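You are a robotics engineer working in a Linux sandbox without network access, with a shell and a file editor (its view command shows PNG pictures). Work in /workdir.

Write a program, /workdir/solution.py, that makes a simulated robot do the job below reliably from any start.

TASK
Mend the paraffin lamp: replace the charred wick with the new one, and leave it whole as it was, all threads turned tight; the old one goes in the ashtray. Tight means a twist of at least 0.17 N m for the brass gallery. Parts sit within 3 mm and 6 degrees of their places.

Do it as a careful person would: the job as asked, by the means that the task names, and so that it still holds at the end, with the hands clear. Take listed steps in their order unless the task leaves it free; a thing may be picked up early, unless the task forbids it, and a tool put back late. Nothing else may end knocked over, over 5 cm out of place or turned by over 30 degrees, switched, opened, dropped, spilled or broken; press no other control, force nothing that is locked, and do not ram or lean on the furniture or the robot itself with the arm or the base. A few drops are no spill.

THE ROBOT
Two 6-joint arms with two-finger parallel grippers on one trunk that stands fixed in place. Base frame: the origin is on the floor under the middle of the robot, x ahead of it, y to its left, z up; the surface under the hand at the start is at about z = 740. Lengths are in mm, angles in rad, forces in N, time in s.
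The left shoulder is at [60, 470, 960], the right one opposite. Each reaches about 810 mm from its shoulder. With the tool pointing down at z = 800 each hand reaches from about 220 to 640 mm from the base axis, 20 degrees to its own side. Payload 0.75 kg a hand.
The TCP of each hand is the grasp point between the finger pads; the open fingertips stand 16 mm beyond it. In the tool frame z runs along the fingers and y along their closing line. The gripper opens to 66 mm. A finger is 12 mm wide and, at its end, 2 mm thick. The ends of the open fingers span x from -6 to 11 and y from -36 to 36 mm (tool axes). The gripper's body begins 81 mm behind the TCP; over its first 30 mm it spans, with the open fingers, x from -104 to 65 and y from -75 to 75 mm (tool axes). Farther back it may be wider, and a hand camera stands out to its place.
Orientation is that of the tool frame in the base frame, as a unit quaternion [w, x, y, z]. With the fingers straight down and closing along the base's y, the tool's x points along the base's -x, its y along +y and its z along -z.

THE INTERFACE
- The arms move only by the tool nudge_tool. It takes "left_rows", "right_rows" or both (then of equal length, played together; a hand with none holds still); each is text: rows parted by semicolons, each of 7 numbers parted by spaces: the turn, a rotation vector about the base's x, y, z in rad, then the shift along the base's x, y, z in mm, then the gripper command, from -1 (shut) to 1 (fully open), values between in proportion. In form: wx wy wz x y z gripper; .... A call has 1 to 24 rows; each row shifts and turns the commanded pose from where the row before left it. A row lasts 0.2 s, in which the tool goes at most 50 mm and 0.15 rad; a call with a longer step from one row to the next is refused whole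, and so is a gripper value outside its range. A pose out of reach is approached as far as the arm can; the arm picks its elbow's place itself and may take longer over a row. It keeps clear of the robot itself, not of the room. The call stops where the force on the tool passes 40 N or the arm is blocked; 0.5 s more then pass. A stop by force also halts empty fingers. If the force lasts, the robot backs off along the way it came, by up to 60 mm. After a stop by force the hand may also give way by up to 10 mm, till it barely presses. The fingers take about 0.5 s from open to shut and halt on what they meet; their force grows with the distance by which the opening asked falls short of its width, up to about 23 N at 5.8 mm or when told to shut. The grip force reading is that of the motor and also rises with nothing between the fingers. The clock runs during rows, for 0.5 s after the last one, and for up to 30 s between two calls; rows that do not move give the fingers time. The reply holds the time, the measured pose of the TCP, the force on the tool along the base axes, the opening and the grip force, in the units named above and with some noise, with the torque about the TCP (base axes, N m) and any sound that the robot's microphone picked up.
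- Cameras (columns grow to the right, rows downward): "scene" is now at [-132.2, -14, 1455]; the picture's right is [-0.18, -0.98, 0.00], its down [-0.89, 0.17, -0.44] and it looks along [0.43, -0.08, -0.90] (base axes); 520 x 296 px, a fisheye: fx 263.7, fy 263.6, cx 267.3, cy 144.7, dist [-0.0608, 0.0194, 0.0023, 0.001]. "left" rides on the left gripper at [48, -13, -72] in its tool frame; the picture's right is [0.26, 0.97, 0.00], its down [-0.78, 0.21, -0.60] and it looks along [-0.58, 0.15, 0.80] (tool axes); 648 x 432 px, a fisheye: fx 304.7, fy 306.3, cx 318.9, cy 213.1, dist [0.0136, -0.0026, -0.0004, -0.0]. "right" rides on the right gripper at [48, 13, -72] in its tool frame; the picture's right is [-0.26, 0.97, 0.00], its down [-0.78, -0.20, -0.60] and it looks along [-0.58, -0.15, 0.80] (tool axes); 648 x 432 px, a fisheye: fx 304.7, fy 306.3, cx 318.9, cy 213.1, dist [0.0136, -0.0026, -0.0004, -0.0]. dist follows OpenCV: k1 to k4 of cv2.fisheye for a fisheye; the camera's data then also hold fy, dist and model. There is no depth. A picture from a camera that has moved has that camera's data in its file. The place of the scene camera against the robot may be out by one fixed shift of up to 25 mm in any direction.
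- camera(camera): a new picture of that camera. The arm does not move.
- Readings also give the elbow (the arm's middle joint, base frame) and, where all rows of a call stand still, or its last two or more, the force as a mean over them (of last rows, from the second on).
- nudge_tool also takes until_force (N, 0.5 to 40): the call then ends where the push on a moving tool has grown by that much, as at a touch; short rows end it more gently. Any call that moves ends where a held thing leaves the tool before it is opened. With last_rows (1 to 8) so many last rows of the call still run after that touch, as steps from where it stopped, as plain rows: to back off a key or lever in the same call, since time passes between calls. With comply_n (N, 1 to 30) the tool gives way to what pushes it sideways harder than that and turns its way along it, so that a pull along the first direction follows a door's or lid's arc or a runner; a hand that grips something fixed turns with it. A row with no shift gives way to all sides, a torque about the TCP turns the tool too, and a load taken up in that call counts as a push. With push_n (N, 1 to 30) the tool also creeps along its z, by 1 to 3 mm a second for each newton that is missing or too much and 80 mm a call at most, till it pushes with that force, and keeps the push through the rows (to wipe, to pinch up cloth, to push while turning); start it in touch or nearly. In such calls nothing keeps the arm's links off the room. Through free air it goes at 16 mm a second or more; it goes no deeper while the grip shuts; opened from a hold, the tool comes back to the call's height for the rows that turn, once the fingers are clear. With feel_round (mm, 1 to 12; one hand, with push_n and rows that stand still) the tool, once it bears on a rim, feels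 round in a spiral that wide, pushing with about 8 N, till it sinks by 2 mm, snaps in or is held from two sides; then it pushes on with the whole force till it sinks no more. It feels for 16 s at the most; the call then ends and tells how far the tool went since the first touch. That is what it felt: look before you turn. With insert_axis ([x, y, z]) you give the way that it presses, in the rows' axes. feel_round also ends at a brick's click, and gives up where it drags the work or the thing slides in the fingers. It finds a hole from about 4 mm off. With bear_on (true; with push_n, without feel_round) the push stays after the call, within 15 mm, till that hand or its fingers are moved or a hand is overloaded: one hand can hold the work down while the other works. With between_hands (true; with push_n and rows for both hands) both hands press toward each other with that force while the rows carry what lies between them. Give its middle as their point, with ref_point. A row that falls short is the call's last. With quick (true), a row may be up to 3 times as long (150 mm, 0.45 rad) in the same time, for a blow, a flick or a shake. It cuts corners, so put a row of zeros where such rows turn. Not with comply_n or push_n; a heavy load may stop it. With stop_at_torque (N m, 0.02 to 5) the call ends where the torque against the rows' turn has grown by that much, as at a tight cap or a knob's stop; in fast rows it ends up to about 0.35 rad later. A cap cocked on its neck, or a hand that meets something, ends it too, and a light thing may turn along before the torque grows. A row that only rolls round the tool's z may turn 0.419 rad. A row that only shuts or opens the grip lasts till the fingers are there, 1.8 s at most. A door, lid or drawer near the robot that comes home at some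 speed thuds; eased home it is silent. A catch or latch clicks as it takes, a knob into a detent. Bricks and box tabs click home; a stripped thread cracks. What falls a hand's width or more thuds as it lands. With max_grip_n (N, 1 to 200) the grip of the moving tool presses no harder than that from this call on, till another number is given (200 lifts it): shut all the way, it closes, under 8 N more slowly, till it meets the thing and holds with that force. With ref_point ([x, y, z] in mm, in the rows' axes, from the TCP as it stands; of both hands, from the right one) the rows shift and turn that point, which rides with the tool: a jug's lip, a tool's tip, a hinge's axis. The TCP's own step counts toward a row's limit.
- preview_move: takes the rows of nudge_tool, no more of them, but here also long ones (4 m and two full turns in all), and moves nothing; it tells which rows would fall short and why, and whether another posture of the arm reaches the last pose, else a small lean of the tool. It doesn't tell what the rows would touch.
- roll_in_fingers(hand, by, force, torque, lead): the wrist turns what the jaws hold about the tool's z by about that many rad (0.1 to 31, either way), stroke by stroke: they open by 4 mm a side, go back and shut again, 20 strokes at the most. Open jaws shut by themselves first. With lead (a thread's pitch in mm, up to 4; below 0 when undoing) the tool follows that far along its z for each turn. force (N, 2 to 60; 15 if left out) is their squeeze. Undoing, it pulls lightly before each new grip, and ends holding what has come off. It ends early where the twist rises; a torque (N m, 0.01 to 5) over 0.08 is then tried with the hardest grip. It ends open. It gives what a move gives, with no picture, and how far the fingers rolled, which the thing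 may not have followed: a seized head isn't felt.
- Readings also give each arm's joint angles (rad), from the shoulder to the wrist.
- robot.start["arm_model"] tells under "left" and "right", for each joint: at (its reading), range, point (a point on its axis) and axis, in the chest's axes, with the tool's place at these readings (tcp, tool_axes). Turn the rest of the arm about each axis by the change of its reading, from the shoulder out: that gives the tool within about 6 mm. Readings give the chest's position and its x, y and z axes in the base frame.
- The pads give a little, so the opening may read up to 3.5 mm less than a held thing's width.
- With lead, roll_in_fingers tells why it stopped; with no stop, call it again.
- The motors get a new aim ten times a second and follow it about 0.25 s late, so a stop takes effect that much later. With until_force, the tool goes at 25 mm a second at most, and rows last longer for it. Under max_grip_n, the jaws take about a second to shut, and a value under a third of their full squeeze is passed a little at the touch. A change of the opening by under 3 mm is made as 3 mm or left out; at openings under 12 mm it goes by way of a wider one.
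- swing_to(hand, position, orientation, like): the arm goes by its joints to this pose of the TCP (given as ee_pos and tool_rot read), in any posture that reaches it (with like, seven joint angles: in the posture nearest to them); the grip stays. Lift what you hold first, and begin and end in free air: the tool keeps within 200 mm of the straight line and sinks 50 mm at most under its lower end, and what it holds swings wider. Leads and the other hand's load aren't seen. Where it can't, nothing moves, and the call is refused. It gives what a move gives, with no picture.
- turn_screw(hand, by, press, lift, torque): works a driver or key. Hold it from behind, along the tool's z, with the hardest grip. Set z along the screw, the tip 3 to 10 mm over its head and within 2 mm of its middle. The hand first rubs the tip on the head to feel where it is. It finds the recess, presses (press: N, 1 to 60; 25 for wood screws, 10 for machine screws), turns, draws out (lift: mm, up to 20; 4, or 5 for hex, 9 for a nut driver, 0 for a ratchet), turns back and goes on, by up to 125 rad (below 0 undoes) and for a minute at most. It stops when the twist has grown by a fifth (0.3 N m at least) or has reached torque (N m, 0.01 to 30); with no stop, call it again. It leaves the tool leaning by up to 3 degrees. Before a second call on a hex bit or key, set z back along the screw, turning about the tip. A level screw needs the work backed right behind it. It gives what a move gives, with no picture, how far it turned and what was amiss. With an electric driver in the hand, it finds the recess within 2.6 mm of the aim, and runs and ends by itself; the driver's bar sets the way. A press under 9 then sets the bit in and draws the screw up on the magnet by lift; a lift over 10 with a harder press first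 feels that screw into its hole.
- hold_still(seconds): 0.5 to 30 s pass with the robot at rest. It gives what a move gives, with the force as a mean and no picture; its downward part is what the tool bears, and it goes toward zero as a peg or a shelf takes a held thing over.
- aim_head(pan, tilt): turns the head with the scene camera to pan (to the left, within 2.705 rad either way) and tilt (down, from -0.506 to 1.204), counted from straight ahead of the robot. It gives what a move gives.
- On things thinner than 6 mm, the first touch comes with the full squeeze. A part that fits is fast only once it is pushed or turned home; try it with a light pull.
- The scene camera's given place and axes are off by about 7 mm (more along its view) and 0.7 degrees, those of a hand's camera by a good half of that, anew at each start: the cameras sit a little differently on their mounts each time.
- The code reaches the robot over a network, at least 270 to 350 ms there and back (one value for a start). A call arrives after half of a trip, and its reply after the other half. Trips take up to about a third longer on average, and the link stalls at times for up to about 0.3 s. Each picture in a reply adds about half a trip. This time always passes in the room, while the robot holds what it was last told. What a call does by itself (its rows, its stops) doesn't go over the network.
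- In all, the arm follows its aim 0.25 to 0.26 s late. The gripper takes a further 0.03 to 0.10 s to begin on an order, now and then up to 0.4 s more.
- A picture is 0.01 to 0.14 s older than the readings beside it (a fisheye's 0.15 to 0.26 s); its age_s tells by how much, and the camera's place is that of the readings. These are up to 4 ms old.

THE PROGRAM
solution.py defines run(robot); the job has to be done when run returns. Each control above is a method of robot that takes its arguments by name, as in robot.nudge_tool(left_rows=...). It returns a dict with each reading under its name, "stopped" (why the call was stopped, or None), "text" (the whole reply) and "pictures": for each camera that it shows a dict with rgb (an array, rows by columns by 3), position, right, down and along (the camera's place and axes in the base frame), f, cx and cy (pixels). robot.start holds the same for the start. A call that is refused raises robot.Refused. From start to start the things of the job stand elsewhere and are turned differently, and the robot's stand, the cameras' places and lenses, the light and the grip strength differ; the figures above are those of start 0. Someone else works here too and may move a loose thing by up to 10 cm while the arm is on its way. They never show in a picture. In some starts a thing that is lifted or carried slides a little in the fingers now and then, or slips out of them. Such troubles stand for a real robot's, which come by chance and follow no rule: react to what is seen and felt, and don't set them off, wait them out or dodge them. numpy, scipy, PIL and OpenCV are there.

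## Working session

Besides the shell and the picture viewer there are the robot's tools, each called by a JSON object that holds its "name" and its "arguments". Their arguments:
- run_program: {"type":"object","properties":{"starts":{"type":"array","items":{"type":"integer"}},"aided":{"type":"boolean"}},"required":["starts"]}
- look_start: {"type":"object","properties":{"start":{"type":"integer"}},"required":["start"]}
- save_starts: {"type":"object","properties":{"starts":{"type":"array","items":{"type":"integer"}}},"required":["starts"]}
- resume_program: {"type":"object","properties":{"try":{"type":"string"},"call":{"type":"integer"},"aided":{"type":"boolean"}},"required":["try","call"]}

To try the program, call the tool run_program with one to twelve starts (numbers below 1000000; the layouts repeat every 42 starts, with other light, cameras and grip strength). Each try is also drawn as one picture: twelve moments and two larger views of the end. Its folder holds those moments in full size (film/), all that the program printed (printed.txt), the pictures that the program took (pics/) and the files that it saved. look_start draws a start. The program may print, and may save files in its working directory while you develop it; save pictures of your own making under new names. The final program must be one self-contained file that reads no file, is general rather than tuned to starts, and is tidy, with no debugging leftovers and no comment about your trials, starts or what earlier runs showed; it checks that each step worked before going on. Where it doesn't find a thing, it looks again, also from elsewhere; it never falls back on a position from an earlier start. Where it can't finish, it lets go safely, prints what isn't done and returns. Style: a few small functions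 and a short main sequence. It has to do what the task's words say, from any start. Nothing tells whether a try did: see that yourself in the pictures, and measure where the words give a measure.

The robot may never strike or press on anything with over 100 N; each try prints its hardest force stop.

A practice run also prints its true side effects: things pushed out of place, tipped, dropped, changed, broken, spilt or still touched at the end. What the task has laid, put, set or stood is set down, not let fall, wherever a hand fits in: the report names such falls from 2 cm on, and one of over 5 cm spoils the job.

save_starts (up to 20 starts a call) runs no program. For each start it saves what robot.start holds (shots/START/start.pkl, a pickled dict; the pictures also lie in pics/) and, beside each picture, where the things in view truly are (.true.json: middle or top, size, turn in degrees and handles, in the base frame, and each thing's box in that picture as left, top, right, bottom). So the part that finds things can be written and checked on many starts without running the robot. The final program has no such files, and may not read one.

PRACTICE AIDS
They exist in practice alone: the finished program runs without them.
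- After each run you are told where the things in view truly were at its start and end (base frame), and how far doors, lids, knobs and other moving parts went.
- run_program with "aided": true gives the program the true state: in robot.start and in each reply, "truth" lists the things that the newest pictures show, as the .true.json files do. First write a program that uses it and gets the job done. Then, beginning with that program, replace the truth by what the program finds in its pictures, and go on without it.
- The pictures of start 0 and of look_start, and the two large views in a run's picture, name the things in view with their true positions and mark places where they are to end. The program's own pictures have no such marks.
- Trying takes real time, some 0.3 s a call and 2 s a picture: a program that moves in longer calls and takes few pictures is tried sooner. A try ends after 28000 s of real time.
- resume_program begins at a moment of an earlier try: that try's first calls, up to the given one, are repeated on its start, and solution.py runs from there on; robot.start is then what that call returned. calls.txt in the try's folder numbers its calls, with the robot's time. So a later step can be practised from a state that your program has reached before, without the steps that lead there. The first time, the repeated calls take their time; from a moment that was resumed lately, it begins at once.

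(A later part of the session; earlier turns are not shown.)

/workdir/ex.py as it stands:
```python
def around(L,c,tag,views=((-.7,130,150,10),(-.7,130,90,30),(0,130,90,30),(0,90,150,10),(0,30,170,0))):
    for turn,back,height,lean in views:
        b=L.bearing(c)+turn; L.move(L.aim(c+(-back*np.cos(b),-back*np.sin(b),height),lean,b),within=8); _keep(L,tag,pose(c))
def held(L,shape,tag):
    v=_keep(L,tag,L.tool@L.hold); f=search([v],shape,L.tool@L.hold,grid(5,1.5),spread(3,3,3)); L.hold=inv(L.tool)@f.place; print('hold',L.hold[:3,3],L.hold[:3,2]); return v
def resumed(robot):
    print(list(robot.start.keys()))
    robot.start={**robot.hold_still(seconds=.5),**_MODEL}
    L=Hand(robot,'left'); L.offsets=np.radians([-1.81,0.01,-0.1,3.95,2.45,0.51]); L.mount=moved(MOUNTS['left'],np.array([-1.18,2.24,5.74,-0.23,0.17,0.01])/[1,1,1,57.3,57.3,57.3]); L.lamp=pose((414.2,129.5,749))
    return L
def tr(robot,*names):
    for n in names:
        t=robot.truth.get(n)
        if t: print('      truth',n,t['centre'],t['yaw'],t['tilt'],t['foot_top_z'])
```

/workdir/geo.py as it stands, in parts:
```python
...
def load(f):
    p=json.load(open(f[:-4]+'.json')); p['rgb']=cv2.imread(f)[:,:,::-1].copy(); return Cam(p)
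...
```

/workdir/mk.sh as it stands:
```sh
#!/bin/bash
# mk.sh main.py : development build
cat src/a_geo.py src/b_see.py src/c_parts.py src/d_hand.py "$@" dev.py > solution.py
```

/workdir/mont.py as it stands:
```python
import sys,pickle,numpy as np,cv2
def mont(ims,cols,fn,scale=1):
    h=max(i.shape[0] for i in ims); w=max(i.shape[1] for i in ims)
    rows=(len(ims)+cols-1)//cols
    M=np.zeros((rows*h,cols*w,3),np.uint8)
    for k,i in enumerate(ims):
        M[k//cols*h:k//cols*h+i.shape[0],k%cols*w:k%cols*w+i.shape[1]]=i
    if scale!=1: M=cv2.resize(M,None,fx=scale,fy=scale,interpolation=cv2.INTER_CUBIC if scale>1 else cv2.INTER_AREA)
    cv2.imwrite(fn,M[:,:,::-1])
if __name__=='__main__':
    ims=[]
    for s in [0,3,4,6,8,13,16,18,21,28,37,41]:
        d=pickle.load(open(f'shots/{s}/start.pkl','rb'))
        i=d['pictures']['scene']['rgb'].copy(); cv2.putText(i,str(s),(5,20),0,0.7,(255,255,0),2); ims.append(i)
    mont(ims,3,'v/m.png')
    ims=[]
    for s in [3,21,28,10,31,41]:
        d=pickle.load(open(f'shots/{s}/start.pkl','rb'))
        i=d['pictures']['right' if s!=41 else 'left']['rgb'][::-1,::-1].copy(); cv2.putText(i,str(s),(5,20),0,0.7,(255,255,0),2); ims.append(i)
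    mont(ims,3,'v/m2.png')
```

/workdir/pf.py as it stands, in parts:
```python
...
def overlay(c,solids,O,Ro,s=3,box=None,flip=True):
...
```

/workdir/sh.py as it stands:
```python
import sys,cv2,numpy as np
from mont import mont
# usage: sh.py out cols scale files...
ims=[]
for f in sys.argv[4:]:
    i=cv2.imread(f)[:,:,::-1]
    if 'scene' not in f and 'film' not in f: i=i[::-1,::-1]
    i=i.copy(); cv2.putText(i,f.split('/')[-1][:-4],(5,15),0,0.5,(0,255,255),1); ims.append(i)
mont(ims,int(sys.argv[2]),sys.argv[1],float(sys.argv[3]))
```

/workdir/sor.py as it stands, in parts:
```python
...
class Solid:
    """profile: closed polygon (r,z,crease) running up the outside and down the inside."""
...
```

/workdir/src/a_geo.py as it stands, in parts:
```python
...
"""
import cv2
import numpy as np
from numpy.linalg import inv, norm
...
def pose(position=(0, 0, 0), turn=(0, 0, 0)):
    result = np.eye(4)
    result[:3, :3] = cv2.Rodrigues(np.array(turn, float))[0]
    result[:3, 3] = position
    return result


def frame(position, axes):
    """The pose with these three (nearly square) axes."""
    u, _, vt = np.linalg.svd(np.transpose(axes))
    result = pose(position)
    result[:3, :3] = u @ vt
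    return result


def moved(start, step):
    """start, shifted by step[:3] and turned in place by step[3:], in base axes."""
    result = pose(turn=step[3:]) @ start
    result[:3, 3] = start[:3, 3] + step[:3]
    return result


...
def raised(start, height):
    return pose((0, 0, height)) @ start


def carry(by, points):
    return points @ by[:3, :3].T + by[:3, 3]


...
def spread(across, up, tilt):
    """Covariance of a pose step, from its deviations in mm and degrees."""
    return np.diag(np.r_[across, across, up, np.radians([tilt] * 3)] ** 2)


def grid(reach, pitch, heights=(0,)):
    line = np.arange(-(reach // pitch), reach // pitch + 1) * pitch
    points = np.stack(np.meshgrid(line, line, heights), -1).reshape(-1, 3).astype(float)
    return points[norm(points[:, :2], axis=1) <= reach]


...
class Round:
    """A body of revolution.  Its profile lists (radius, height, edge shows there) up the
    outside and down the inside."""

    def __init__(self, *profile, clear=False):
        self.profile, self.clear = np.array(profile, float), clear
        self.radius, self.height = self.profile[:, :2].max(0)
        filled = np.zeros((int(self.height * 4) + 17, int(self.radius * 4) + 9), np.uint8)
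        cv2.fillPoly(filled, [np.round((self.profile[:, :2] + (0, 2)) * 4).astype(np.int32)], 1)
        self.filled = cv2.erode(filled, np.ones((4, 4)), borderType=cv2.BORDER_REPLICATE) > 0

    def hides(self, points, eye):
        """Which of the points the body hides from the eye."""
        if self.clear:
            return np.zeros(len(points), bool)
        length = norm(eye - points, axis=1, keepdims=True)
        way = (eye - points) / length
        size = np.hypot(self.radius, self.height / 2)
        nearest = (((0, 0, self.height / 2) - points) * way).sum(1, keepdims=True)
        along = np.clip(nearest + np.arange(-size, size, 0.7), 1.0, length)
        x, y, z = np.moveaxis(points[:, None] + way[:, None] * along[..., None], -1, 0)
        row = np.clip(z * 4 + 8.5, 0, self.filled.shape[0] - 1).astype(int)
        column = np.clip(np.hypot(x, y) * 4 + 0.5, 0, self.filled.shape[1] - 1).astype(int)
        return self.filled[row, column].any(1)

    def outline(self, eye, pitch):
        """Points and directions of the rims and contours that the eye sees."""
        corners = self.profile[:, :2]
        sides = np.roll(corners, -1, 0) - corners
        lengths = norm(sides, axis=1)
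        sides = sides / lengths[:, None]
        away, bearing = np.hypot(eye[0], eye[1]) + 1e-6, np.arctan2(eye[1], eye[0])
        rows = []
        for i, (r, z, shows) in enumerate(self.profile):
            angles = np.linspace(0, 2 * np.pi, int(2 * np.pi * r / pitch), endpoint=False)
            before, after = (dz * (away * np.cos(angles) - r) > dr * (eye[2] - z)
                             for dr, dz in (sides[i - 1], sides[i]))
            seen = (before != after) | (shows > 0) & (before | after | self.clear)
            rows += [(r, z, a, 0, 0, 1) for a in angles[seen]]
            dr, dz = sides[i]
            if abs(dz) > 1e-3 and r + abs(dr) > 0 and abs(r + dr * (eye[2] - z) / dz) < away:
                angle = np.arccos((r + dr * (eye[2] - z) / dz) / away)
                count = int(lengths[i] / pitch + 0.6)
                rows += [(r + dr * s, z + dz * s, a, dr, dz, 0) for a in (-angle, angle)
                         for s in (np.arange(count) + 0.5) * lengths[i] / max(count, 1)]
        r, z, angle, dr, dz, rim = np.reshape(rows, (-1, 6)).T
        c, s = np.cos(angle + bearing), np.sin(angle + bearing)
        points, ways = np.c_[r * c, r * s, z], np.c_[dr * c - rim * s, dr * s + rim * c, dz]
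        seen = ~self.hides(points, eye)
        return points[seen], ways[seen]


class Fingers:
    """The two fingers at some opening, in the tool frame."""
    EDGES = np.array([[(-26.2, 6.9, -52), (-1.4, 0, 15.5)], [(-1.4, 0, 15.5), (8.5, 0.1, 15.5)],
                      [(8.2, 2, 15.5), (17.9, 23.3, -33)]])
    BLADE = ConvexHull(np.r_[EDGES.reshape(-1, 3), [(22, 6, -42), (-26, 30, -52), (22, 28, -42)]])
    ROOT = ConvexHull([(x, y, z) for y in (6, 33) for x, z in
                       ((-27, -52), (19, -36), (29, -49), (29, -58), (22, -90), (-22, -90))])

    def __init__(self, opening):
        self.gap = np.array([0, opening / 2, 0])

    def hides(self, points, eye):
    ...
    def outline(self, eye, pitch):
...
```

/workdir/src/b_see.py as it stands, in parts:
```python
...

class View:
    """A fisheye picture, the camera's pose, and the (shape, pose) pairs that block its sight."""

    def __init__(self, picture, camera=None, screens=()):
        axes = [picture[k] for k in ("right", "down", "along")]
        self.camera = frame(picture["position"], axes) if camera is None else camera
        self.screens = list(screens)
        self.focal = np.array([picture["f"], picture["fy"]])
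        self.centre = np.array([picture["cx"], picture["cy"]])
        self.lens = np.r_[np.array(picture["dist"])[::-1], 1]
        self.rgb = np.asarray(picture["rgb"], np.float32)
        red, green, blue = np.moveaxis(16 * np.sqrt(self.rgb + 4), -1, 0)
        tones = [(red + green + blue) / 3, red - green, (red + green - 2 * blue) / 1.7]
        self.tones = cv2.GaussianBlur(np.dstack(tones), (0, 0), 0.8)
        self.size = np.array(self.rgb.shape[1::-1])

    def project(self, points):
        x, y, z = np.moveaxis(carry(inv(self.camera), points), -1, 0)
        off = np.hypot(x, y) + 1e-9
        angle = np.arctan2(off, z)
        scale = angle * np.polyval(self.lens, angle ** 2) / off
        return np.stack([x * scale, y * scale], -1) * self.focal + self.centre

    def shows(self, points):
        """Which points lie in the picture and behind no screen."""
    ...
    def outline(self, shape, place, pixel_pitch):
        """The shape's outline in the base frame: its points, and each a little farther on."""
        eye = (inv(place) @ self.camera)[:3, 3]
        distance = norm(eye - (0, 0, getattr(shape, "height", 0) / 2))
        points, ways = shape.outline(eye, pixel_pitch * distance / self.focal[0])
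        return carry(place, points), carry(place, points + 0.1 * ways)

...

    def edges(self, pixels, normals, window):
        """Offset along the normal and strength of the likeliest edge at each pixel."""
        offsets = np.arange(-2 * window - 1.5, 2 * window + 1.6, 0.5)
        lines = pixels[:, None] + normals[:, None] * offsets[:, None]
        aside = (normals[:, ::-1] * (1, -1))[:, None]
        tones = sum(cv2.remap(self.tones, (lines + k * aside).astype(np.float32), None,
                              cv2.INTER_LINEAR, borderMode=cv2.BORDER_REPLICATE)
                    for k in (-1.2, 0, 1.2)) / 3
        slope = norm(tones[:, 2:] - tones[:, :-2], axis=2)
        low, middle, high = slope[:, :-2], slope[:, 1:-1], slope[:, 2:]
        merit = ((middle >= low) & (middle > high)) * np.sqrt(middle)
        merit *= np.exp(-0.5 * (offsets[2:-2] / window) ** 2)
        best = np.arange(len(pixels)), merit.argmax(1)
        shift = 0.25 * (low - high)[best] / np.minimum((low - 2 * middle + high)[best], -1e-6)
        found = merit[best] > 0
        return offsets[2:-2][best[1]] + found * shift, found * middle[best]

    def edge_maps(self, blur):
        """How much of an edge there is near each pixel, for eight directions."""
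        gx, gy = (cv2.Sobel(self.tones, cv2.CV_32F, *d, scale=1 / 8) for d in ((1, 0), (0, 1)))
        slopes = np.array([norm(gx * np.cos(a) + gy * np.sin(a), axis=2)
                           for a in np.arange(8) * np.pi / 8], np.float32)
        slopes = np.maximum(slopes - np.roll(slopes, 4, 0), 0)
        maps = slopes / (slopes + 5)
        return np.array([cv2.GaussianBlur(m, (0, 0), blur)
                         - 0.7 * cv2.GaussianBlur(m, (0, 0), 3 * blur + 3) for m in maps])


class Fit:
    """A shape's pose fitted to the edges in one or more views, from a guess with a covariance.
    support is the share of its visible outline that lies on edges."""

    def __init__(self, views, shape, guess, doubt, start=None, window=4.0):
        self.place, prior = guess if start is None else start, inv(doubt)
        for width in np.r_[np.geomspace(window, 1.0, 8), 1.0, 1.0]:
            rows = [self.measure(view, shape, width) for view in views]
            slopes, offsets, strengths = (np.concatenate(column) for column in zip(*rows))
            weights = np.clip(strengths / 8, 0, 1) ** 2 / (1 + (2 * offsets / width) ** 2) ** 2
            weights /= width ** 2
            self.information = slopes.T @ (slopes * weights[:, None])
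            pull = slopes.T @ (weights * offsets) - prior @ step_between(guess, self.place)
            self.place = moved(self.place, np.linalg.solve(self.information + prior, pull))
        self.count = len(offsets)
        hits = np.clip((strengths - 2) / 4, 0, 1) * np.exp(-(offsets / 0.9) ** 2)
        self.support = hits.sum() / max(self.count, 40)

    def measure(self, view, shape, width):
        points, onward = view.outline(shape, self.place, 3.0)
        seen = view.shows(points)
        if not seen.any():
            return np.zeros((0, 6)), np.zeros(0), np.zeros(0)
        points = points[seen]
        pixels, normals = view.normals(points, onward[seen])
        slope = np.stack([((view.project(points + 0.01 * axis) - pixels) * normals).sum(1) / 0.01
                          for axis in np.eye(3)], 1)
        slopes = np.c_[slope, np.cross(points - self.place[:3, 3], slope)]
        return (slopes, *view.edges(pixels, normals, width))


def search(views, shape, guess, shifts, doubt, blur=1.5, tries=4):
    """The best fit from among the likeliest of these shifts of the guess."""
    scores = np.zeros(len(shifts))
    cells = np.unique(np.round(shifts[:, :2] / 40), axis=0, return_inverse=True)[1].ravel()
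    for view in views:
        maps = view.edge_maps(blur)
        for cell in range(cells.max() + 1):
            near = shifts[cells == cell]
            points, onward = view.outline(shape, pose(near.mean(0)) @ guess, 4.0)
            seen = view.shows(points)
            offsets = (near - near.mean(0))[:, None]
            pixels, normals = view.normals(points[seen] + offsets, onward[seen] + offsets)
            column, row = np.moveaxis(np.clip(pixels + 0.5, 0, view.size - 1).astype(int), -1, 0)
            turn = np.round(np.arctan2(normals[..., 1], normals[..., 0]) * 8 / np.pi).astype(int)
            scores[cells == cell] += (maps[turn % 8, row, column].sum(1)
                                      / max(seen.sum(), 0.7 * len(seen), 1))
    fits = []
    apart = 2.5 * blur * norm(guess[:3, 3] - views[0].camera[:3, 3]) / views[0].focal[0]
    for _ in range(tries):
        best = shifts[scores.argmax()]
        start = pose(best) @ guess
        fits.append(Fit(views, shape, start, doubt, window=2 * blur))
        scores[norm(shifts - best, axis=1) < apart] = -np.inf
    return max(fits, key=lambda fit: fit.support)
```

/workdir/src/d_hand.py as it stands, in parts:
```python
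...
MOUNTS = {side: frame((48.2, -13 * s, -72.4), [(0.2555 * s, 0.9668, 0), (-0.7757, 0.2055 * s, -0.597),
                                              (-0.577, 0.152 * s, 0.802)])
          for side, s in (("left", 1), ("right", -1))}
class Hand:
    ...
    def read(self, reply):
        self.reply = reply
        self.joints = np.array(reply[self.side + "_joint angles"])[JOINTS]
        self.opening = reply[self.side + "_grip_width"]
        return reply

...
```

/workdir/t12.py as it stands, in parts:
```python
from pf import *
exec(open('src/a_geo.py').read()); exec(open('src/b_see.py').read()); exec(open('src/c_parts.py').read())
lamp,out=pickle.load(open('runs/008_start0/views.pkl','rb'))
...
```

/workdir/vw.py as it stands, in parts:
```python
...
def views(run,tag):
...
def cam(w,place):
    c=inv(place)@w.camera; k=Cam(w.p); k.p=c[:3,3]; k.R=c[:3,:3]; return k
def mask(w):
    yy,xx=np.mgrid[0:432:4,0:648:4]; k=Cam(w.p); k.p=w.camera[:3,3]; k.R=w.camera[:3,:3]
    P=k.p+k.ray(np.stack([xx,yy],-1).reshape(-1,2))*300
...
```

View /workdir/v/a.png

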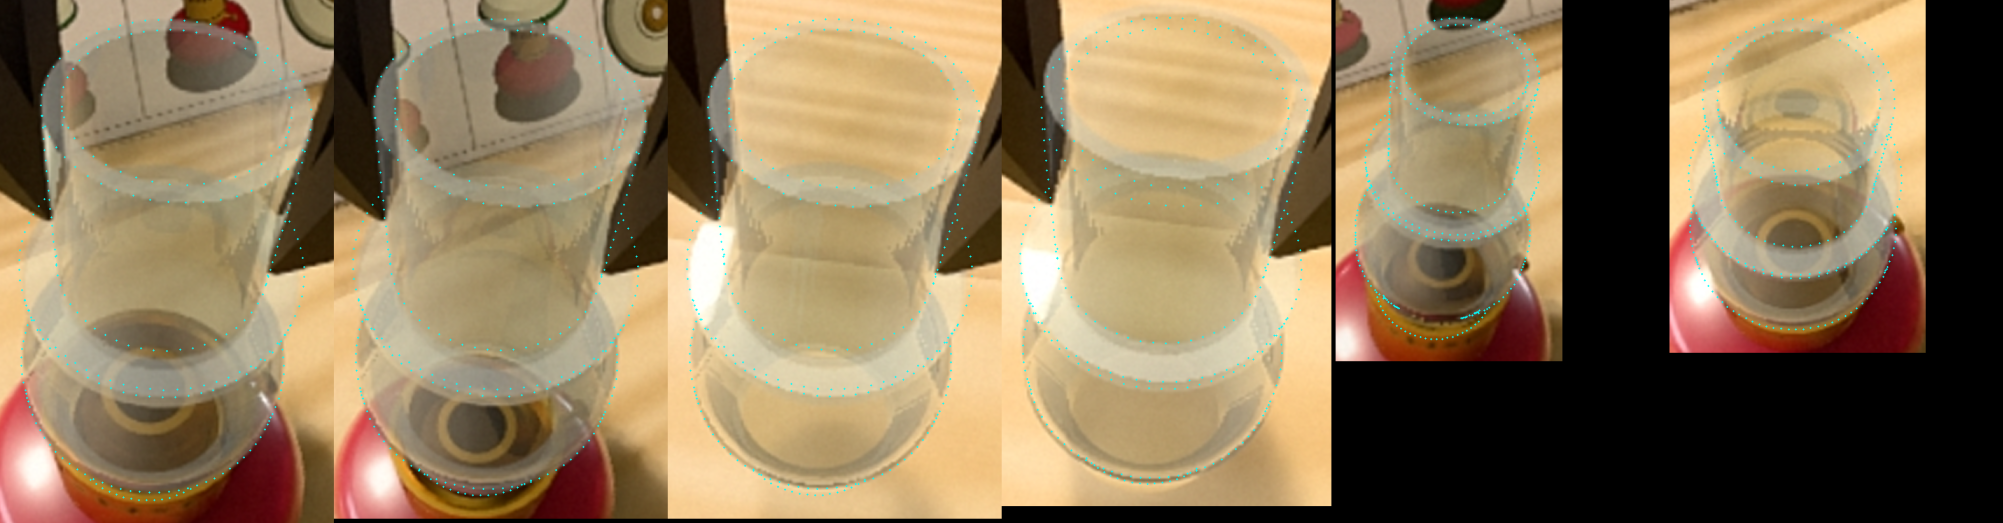

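```bash
cd /workdir; ls runs/007_start0/pics | grep png | tr '\n' ' '; python3 sh.py v/a.png 2 1 $(ls runs/007_start0/pics/*right.png | tail -4); python3 - <<'E'
import json,glob
for s in range(42):
    T={}
    for c in ['scene','left','right']:
        for t in json.load(open(f'shots/{s}/pics/000_{c}.true.json'))['things']: T[t['name']]=t
    if 'lamp leaflet' in T: l=T['lamp leaflet']; print(s,[a-b for a,b in zip(l['centre'],T['lamp font']['centre'])],l['size'],l['yaw'])
E
```

```text
000_left.png 000_right.png 000_scene.png 008_left.png 010_left.png 013_left.png 015_left.png 018_left.png 020_left.png 023_left.png 025_right.png 028_right.png 030_right.png 033_right.png 035_right.png 038_right.png 040_right.png 049_right.png 051_right.png 054_right.png 056_right.png 3 [302.0, -43.0, 78.0] [420.0, 193.0, 265.0] -101.0
10 [261.0, 9.0, 78.0] [420.0, 193.0, 265.0] -89.0
21 [271.0, 16.0, 78.0] [420.0, 193.0, 265.0] -91.0
28 [295.0, -93.0, 78.0] [420.0, 193.0, 265.0] -103.0
31 [308.0, -78.0, 78.0] [420.0, 193.0, 265.0] -107.0
41 [294.0, 28.0, 78.0] [420.0, 193.0, 265.0] -94.0
```

View /workdir/v/a.png

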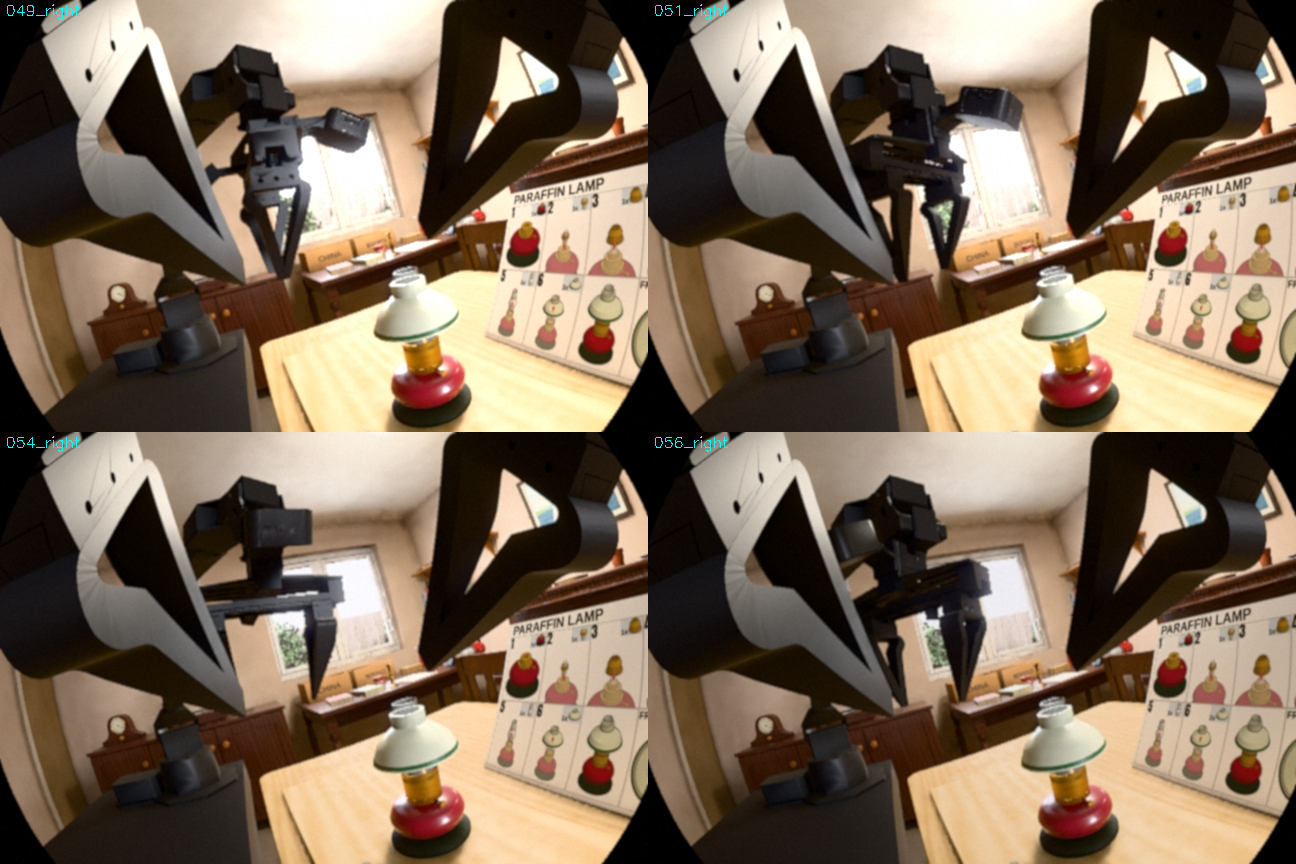

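```bash
cd /workdir; mkdir -p old; cp -r src old/src1; python3 - <<'E'
s=open('src/a_geo.py').read()
s=s.replace('''    """A body of revolution.  Its profile lists (radius, height, edge shows there) up the
    outside and down the inside."""

    def __init__(self, *profile, clear=False):
        self.profile, self.clear = np.array(profile, float), clear
''','''    """A body of revolution.  Its profile lists (radius, height, edge) up the outside and down the
    inside; edge is 1 where a rim shows, and -1 where glass lies outward of that rim."""

    def __init__(self, *profile, glass=False):
        self.profile, self.glass = np.array(profile, float), glass
''').replace('''        if self.clear:
            return np.zeros(len(points), bool)
''','').replace('''            seen = (before != after) | (shows > 0) & (before | after | self.clear)
            rows += [(r, z, a, 0, 0, 1) for a in angles[seen]]
''','''            seen = (before != after) | (edge != 0) & (before | after)
            rows += [(r, z, a, 0, 0, edge or 1) for a in angles[seen]]
''').replace("(r, z, shows) in","(r, z, edge) in").replace('''                rows += [(r + dr * s, z + dz * s, a, dr, dz, 0) for a in (-angle, angle)
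''','''                rows += [(r + dr * s, z + dz * s, k * angle, k * dr, k * dz, 0) for k in (-1, 1)
''').replace('''        return points[seen], ways[seen]

''','''        return points[seen], ways[seen]

    def top(self, first, height):
        """The profile from its first-th corner on, lifted by height, to be set on another."""
        return self.profile[first:] + (0, height, 0)

''',1).replace('''    """The two fingers at some opening, in the tool frame."""
''','''    """The two fingers at some opening, in the tool frame."""
    glass, height = False, 0
''').replace('''def carry(by, points):
    return points @''','''def upright(place):
    return pose(place[:3, 3])


def carry(by, points):
    return np.asarray(points) @''')
open('src/a_geo.py','w').write(s)
s=open('src/b_see.py').read()
s=s.replace('getattr(shape, "height", 0)','shape.height')
s=s.replace("self.screens = list(screens)","self.screens = [(shape, place) for shape, place in screens if not shape.glass]")
s=s.replace('''    def edges(self, pixels, normals, window):''','''    def edges(self, pixels, normals, window, glass):''')
s=s.replace('''        slope = norm(tones[:, 2:] - tones[:, :-2], axis=2)
''','''        slope = contrast(tones[:, 2:] - tones[:, :-2], glass)
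''').replace("view.edges(pixels, normals, width)","view.edges(pixels, normals, width, shape.glass)")
s=s.replace('''class View:''','''def contrast(change, glass):
    """How strong an edge a change of tones is.  Glass shows by the yellow that it takes away."""
    return 3 * change[..., 2].clip(0) if glass else norm(change, axis=-1)


class View:''')
a=s.index('    def edge_maps('); b=s.index('class Fit')
s=s[:a]+'''    def edge_maps(self, blur, glass):
        """How much of an edge there is near each pixel, for directions 22.5 degrees apart."""
        if (blur, glass) not in self.maps:
            gx, gy = (cv2.Sobel(self.tones, -1, *d, scale=1 / 8) for d in ((1, 0), (0, 1)))
            angles = np.arange(16 if glass else 8, dtype=np.float32) * np.float32(np.pi / 8)
            slopes = np.array([contrast(gx * np.cos(a) + gy * np.sin(a), glass) for a in angles])
            slopes = (slopes - np.maximum(np.roll(slopes, 4, 0), np.roll(slopes, -4, 0))).clip(0)
            self.maps[blur, glass] = np.array([
                cv2.GaussianBlur(m, (0, 0), blur) - 0.7 * cv2.blur(m, (int(5 * blur) * 2 + 9,) * 2)
                for m in slopes / (slopes + 5)])
        return self.maps[blur, glass]

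    def colours(self, points):
        column, row = np.clip(self.project(points) + 0.5, 0, self.size - 1).astype(int).T
        return self.rgb[row, column]


'''+s[b:]
s=s.replace("        self.size = np.array(self.rgb.shape[1::-1])\n","        self.size, self.maps = np.array(self.rgb.shape[1::-1]), {}\n")
a=s.index('def search(')
s=s[:a]+'''def search(views, shape, guesses, shifts, doubt, blur=1.5, tries=3):
    """Fits from the likeliest of these shifts of the guesses, the best one first."""
    scores = np.zeros((len(guesses), len(shifts)))
    cells = np.unique(np.round(shifts[:, :2] / 40), axis=0, return_inverse=True)[1].ravel()
    for view, cell, k in product(views, range(cells.max() + 1), range(len(guesses))):
        maps, near = view.edge_maps(blur, shape.glass), shifts[cells == cell]
        points, onward = view.outline(shape, pose(near.mean(0)) @ guesses[k], 4.0)
        seen = view.shows(points)
        offsets = (near - near.mean(0))[:, None]
        pixels, normals = view.normals(points[seen] + offsets, onward[seen] + offsets)
        column, row = np.moveaxis(np.clip(pixels + 0.5, 0, view.size - 1).astype(int), -1, 0)
        turn = np.round(np.arctan2(normals[..., 1], normals[..., 0]) * 8 / np.pi).astype(int)
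        scores[k, cells == cell] += (maps[turn % len(maps), row, column].sum(1)
                                     / max(seen.sum(), 0.7 * len(seen), 1))
    fits = []
    apart = 2.5 * blur * norm(guesses[0][:3, 3] - views[0].camera[:3, 3]) / views[0].focal[0]
    for _ in range(tries):
        k, best = np.unravel_index(scores.argmax(), scores.shape)
        fits.append(Fit(views, shape, pose(shifts[best]) @ guesses[k], doubt, 2 * blur))
        scores[k, norm(shifts - shifts[best], axis=1) < apart] = -np.inf
    return sorted(fits, key=lambda fit: -fit.support)


def find_blue(view, near, reach):
    """The middle of the blue ashtray, if it is to be seen within reach of near."""
    line = np.arange(-reach - 60, reach + 61, 3.0)
    points = np.stack(np.meshgrid(line, line, 12), -1).reshape(-1, 3) + near
    red, _, blue = view.colours(points).T
    votes = view.shows(points) * np.where(blue > 1.4 * red + 12, 1.0, -1.0)
    disc = cv2.getStructuringElement(cv2.MORPH_ELLIPSE, (37, 37))
    scores = cv2.filter2D(votes.reshape(len(line), -1), -1, disc / disc.sum(),
                          borderType=cv2.BORDER_CONSTANT)
    return points[scores.argmax()] - (0, 0, 12) if scores.max() > 0.3 else None


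'''
s=s.replace("def __init__(self, views, shape, guess, doubt, start=None, window=4.0):\n        self.place, prior = guess if start is None else start, inv(doubt)","def __init__(self, views, shape, guess, doubt, window=4.0):\n        self.place, prior = guess, inv(doubt)")
open('src/b_see.py','w').write(s)
s=open('src/a_geo.py').read().replace("import cv2\n","from itertools import product\n\nimport cv2\n",1); open('src/a_geo.py','w').write(s)
open('src/c_parts.py','w').write('''# ---------------------------------------------------------------- the lamp's parts

WICK = Round((0, 0, 0), (6.6, 0, 0), (7.6, 2, 0), (7.7, 21, 1), (12.3, 21, 1), (12.4, 29.3, 1),
             (6.7, 29.5, 1), (6.4, 41, 1), (0, 41, 0))
CONE = Round((19.3, 0, 1), (19.3, 2.4, 1), (16.1, 2.4, 1), (16.2, 16.6, 0), (11.2, 27.1, 1),
             (8.1, 27.1, 1), (8.1, 20, 0), (0, 20, 0), (0, 0, 0))
GALLERY = Round((25.8, 0, 1), (25.8, 36.6, 1), (23.7, 36.6, 1), (23, 22.6, 1), (17.1, 22.8, 1),
                (18.5, 20.5, 0), (21.4, 19, 0), (21.3, 0, 1))
CHIMNEY = Round((0, 0, 0), (21.5, 0, 1), (21.5, 14, 0), (24, 23, 0), (27.4, 33, 0), (27.4, 41, 0),
                (23.2, 53, 0), (18.3, 64, 0), (17.2, 73.6, 0), (23.1, 73.7, 0), (23.2, 77, 1),
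                (17.2, 77.3, -1), (16.7, 110.4, 1), (14.2, 110.4, -1), (14.2, 104, 0), (0, 104, 0),
                glass=True)
SHADE = Round((60, 0, 0), (59.3, 2.5, 1), (57.4, 7.2, 1), (50.7, 21.8, 0), (40.3, 31, 0),
              (23.6, 43.7, 1), (23.6, 60.7, 1), (18.4, 60.7, 1), (18.4, 30, 0), (0, 30, 0),
              (0, 0, 0))
BOWL = [(0, 0, 0), (60, 0, 0), (60, 6, 0), (25, 14, 0), (35, 18, 0), (42, 22.3, 0), (48.6, 26.8, 0),
        (51.4, 30.6, 0), (54.2, 36.7, 0), (54.4, 45.5, 0), (51.6, 52, 0), (47.8, 58.6, 0),
        (43.5, 61.7, 0), (34.8, 65.4, 0), (25.6, 67.6, 1), (25.9, 75.4, 1)]
NECK = [*BOWL, (19.8, 75.4, 1), (19.8, 92, 1)]

# The lamp as it grows; the glass is left out.
FONT = Round(*NECK, (9.6, 92, 1), (8.5, 90, 0), (0, 70, 0))
WITH_WICK = Round(*NECK, *WICK.top(4, 71))
WITH_CONE = Round(*NECK[:-1], *CONE.top(1, 92)[:-1])
WITH_GALLERY = Round(*BOWL, *GALLERY.top(1, 76.2)[:2], (23.7, 100, 0), (0, 100, 0))
LAMP = Round(*BOWL, (25.8, 112.8, 0), (0.1, 112.8, 0), (0.1, 135.5, 0), *SHADE.top(0, 135.5)[:-1])


''')
E
cat > t15.py <<'E'
from vw import *
import time
exec(open('src/d_hand.py').read())
mount=moved(MOUNTS['left'],np.array([-1.18,2.24,5.74,-0.23,0.17,0.01])/[1,1,1,57.3,57.3,57.3])
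C=CHIMNEY.profile; S=CHIMNEY; cams=[];M=[];W=[]
for n in ('074','076','080','093'):
    p=json.load(open(f'runs/009_start0/pics/{n}_left.json')); p['rgb']=cv2.imread(f'runs/009_start0/pics/{n}_left.png')[:,:,::-1].copy()
    w=View(p,mount,[(Fingers(32),pose())]); w.p=p; t=time.process_time()
    g=pose((17.5,1,102.4),(0,np.pi+.172,0)); G=[pose((3,0,15.5),(0,a,0))@pose((-3,0,-15.5))@g for a in np.radians([-8,-4,0,4,8])]
    F=search([w],S,G,grid(3,1.5,np.arange(-8,9,1.5)),spread(3,3,3))
    for f in F: print(n,f.place[:3,3],f.place[:3,2],round(f.support,2),f.count)
    print(time.process_time()-t)
    cams.append(cam(w,F[0].place)); M.append(mask(w))
lamp,out=pickle.load(open('runs/008_start0/views.pkl','rb'))
for p,c,t,o in out:
    v=View(p,c,[(Fingers(o),t)]); v.p=p; f=Fit([v],WITH_GALLERY,lamp,spread(2,2,.3)); f2=Fit([v],S,raised(f.place,99),spread(2,2,1)); print(f2.place[:3,3]-f.place[:3,3],f2.support)
    cams.append(cam(v,f2.place))
mont([overlay(c,[Solid(np.abs(C))],np.zeros(3),np.eye(3),3) for c in cams[:4]+cams[8:]],6,'v/a.png',.7)
E
python3 t15.py
```

```text
074 [ 26.15   1.08 109.12] [-0.31  0.   -0.95] 0.13 456
074 [22.84 -2.48 99.3 ] [-0.23  0.01 -0.97] 0.12 472
074 [ 25.65   0.76 104.83] [-0.3  -0.   -0.95] 0.11 476
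0.44772980000000007
076 [ 23.46  -0.25 102.68] [-0.24 -0.02 -0.97] 0.17 463
076 [23.48 -0.21 98.9 ] [-0.23 -0.01 -0.97] 0.16 478
076 [ 23.36   0.24 109.01] [-0.24 -0.01 -0.97] 0.16 445
0.42012516999999994
080 [  7.49   1.3  108.18] [-0.09 -0.01 -1.  ] 0.17 409
080 [  8.52   1.4  100.42] [-0.1  -0.01 -1.  ] 0.15 442
080 [  5.92   1.73 101.01] [-0.03 -0.01 -1.  ] 0.12 427
0.43014454999999985
093 [ 25.39  -0.52 104.35] [-0.29  0.01 -0.96] 0.13 474
093 [ 1.88  1.04 97.86] [-0.03 -0.   -1.  ] 0.13 435
093 [ 19.99   0.57 101.56] [-0.17  0.   -0.99] 0.11 472
0.4035240400000002
[ 0.25  0.27 99.67] 0.09730215066396831
[-0.28  0.14 99.41] 0.12942593901138907
[ 0.16  0.19 98.65] 0.06927063706444066
[-0.6   0.09 99.49] 0.09612145248917524
[-1.43  0.62 99.44] 0.11575767939790989
[-0.12 -0.48 98.44] 0.11398085420736516
```

View /workdir/v/a.png

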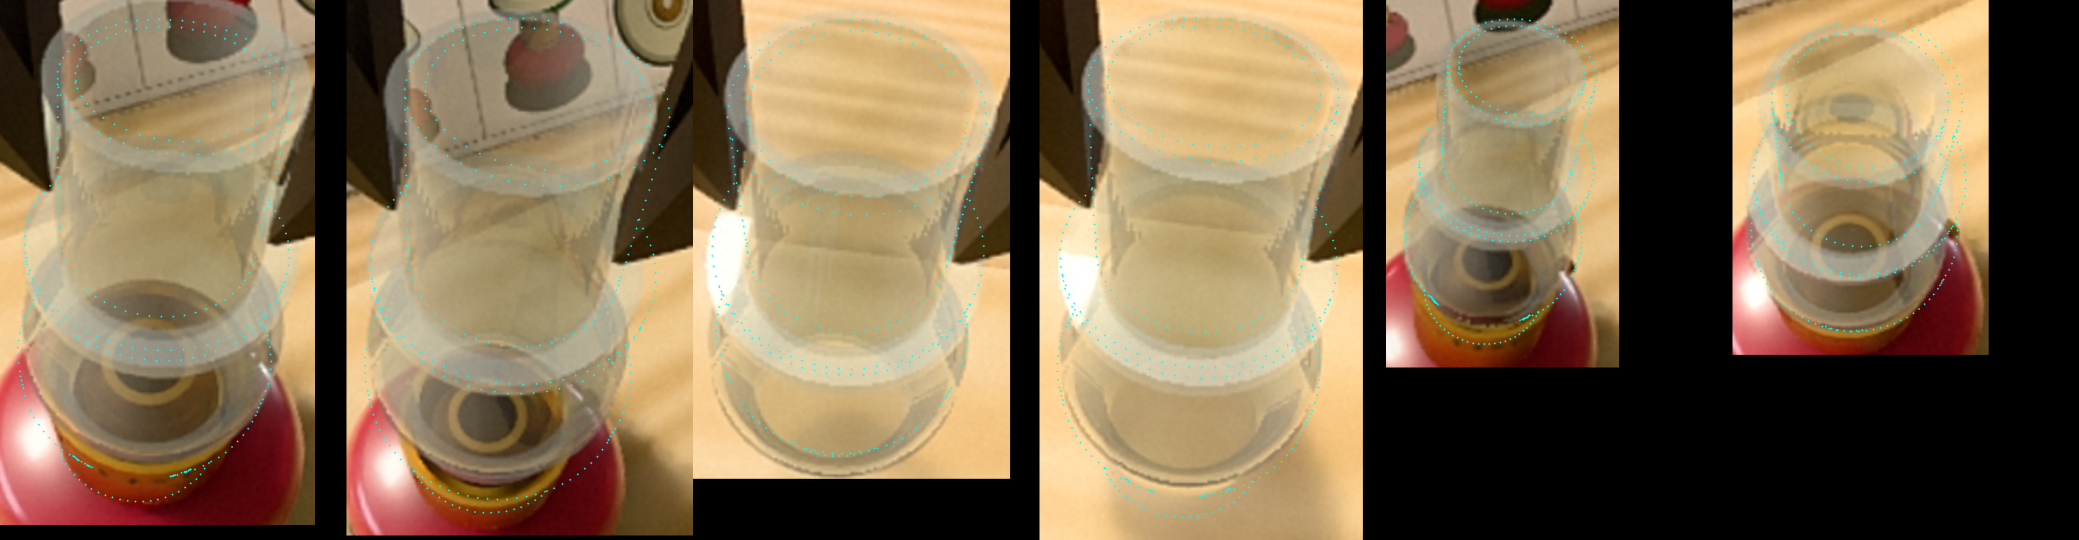

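```bash
cd /workdir; ls; wc -l src/* dev.py ex.py mk.sh; cat src/a_geo.py
```

```text
ba.py
dev.py
e1.py
e2.py
e3.py
e4.py
e5.py
e6.py
e7.py
e8.py
e9.py
ex.py
fits.py
geo.py
lib0.py
mk.sh
model0.py
mont.py
old
pf.py
pics
runs
sh.py
shots
solution.py
sor.py
src
start0
t1.py
t10.py
t11.py
t12.py
t13.py
t14.py
t15.py
t2.py
t3.py
t4.py
t5.py
t6.py
t7.py
t8.py
t9.py
tab.py
v
vw.py
  164 src/a_geo.py
  151 src/b_see.py
   28 src/c_parts.py
  246 src/d_hand.py
   53 dev.py
   14 ex.py
    3 mk.sh
  659 total
"""Mend a paraffin lamp: take it apart, exchange the wick and build it up again.

All parts are round, so each is found by fitting the outline of its profile to the edges in a
hand camera's picture.  The fixed font and the fingers serve to calibrate arms and cameras.
Lengths are in mm; poses are 4 x 4 matrices; a part's origin is the middle of its underside.
"""
from itertools import product

import cv2
import numpy as np
from numpy.linalg import inv, norm
from scipy.optimize import least_squares
from scipy.spatial import ConvexHull
from scipy.spatial.transform import Rotation


class Trouble(Exception):
    """A step that could not be done."""


# ---------------------------------------------------------------- poses

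def pose(position=(0, 0, 0), turn=(0, 0, 0)):
    result = np.eye(4)
    result[:3, :3] = cv2.Rodrigues(np.array(turn, float))[0]
    result[:3, 3] = position
    return result


def frame(position, axes):
    """The pose with these three (nearly square) axes."""
    u, _, vt = np.linalg.svd(np.transpose(axes))
    result = pose(position)
    result[:3, :3] = u @ vt
    return result


def moved(start, step):
    """start, shifted by step[:3] and turned in place by step[3:], in base axes."""
    result = pose(turn=step[3:]) @ start
    result[:3, 3] = start[:3, 3] + step[:3]
    return result


def step_between(start, end):
    turn = Rotation.from_matrix(end[:3, :3] @ start[:3, :3].T).as_rotvec()
    return np.r_[end[:3, 3] - start[:3, 3], turn]


def raised(start, height):
    return pose((0, 0, height)) @ start


def upright(place):
    return pose(place[:3, 3])


def carry(by, points):
    return np.asarray(points) @ by[:3, :3].T + by[:3, 3]


def tilt_of(place):
    return np.degrees(np.arccos(np.clip(place[2, 2], -1, 1)))


def spread(across, up, tilt):
    """Covariance of a pose step, from its deviations in mm and degrees."""
    return np.diag(np.r_[across, across, up, np.radians([tilt] * 3)] ** 2)


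def grid(reach, pitch, heights=(0,)):
    line = np.arange(-(reach // pitch), reach // pitch + 1) * pitch
    points = np.stack(np.meshgrid(line, line, heights), -1).reshape(-1, 3).astype(float)
    return points[norm(points[:, :2], axis=1) <= reach]


# ---------------------------------------------------------------- shapes

class Round:
    """A body of revolution.  Its profile lists (radius, height, edge) up the outside and down the
    inside; edge is 1 where a rim shows, and -1 where glass lies outward of that rim."""

    def __init__(self, *profile, glass=False):
        self.profile, self.glass = np.array(profile, float), glass
        self.radius, self.height = self.profile[:, :2].max(0)
        filled = np.zeros((int(self.height * 4) + 17, int(self.radius * 4) + 9), np.uint8)
        cv2.fillPoly(filled, [np.round((self.profile[:, :2] + (0, 2)) * 4).astype(np.int32)], 1)
        self.filled = cv2.erode(filled, np.ones((4, 4)), borderType=cv2.BORDER_REPLICATE) > 0

    def hides(self, points, eye):
        """Which of the points the body hides from the eye."""
        length = norm(eye - points, axis=1, keepdims=True)
        way = (eye - points) / length
        size = np.hypot(self.radius, self.height / 2)
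        nearest = (((0, 0, self.height / 2) - points) * way).sum(1, keepdims=True)
        along = np.clip(nearest + np.arange(-size, size, 0.7), 1.0, length)
        x, y, z = np.moveaxis(points[:, None] + way[:, None] * along[..., None], -1, 0)
        row = np.clip(z * 4 + 8.5, 0, self.filled.shape[0] - 1).astype(int)
        column = np.clip(np.hypot(x, y) * 4 + 0.5, 0, self.filled.shape[1] - 1).astype(int)
        return self.filled[row, column].any(1)

    def outline(self, eye, pitch):
        """Points and directions of the rims and contours that the eye sees."""
        corners = self.profile[:, :2]
        sides = np.roll(corners, -1, 0) - corners
        lengths = norm(sides, axis=1)
        sides = sides / lengths[:, None]
        away, bearing = np.hypot(eye[0], eye[1]) + 1e-6, np.arctan2(eye[1], eye[0])
        rows = []
        for i, (r, z, edge) in enumerate(self.profile):
            angles = np.linspace(0, 2 * np.pi, int(2 * np.pi * r / pitch), endpoint=False)
            before, after = (dz * (away * np.cos(angles) - r) > dr * (eye[2] - z)
                             for dr, dz in (sides[i - 1], sides[i]))
            seen = (before != after) | (edge != 0) & (before | after)
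            rows += [(r, z, a, 0, 0, edge or 1) for a in angles[seen]]
            dr, dz = sides[i]
            if abs(dz) > 1e-3 and r + abs(dr) > 0 and abs(r + dr * (eye[2] - z) / dz) < away:
                angle = np.arccos((r + dr * (eye[2] - z) / dz) / away)
                count = int(lengths[i] / pitch + 0.6)
                rows += [(r + dr * s, z + dz * s, k * angle, k * dr, k * dz, 0) for k in (-1, 1)
                         for s in (np.arange(count) + 0.5) * lengths[i] / max(count, 1)]
        r, z, angle, dr, dz, rim = np.reshape(rows, (-1, 6)).T
        c, s = np.cos(angle + bearing), np.sin(angle + bearing)
        points, ways = np.c_[r * c, r * s, z], np.c_[dr * c - rim * s, dr * s + rim * c, dz]
        seen = ~self.hides(points, eye)
        return points[seen], ways[seen]

    def top(self, first, height):
        """The profile from its first-th corner on, lifted by height, to be set on another."""
        return self.profile[first:] + (0, height, 0)


class Fingers:
    """The two fingers at some opening, in the tool frame."""
    glass, height = False, 0
    EDGES = np.array([[(-26.2, 6.9, -52), (-1.4, 0, 15.5)], [(-1.4, 0, 15.5), (8.5, 0.1, 15.5)],
                      [(8.2, 2, 15.5), (17.9, 23.3, -33)]])
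    BLADE = ConvexHull(np.r_[EDGES.reshape(-1, 3), [(22, 6, -42), (-26, 30, -52), (22, 28, -42)]])
    ROOT = ConvexHull([(x, y, z) for y in (6, 33) for x, z in
                       ((-27, -52), (19, -36), (29, -49), (29, -58), (22, -90), (-22, -90))])

    def __init__(self, opening):
        self.gap = np.array([0, opening / 2, 0])

    def hides(self, points, eye):
        hidden = np.zeros(len(points), bool)
        for mirror in ((1, 1, 1), (1, -1, 1)):
            for planes in (self.BLADE.equations, self.ROOT.equations):
                a, b = ((p * mirror - self.gap) @ planes[:, :3].T + planes[:, 3] - 1.2
                        for p in (points, eye))
                cross = a / np.where(a == b, 1e-9, a - b)
                enter = np.where(b < a, cross, 0).max(1).clip(0)
                hidden |= enter < np.where(b >= a, cross, 1).min(1).clip(None, 1)
        return hidden

    def outline(self, eye, pitch):
        points, ways = [], []
        for mirror in ((1, 1, 1), (1, -1, 1)):
            for (a, b), count in zip((self.EDGES + self.gap) * mirror, (24, 5, 24)):
                points += [a + (b - a) * s for s in np.linspace(0.1, 0.9, count)]
                ways += [(b - a) / norm(b - a)] * count
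        return np.array(points), np.array(ways)
```

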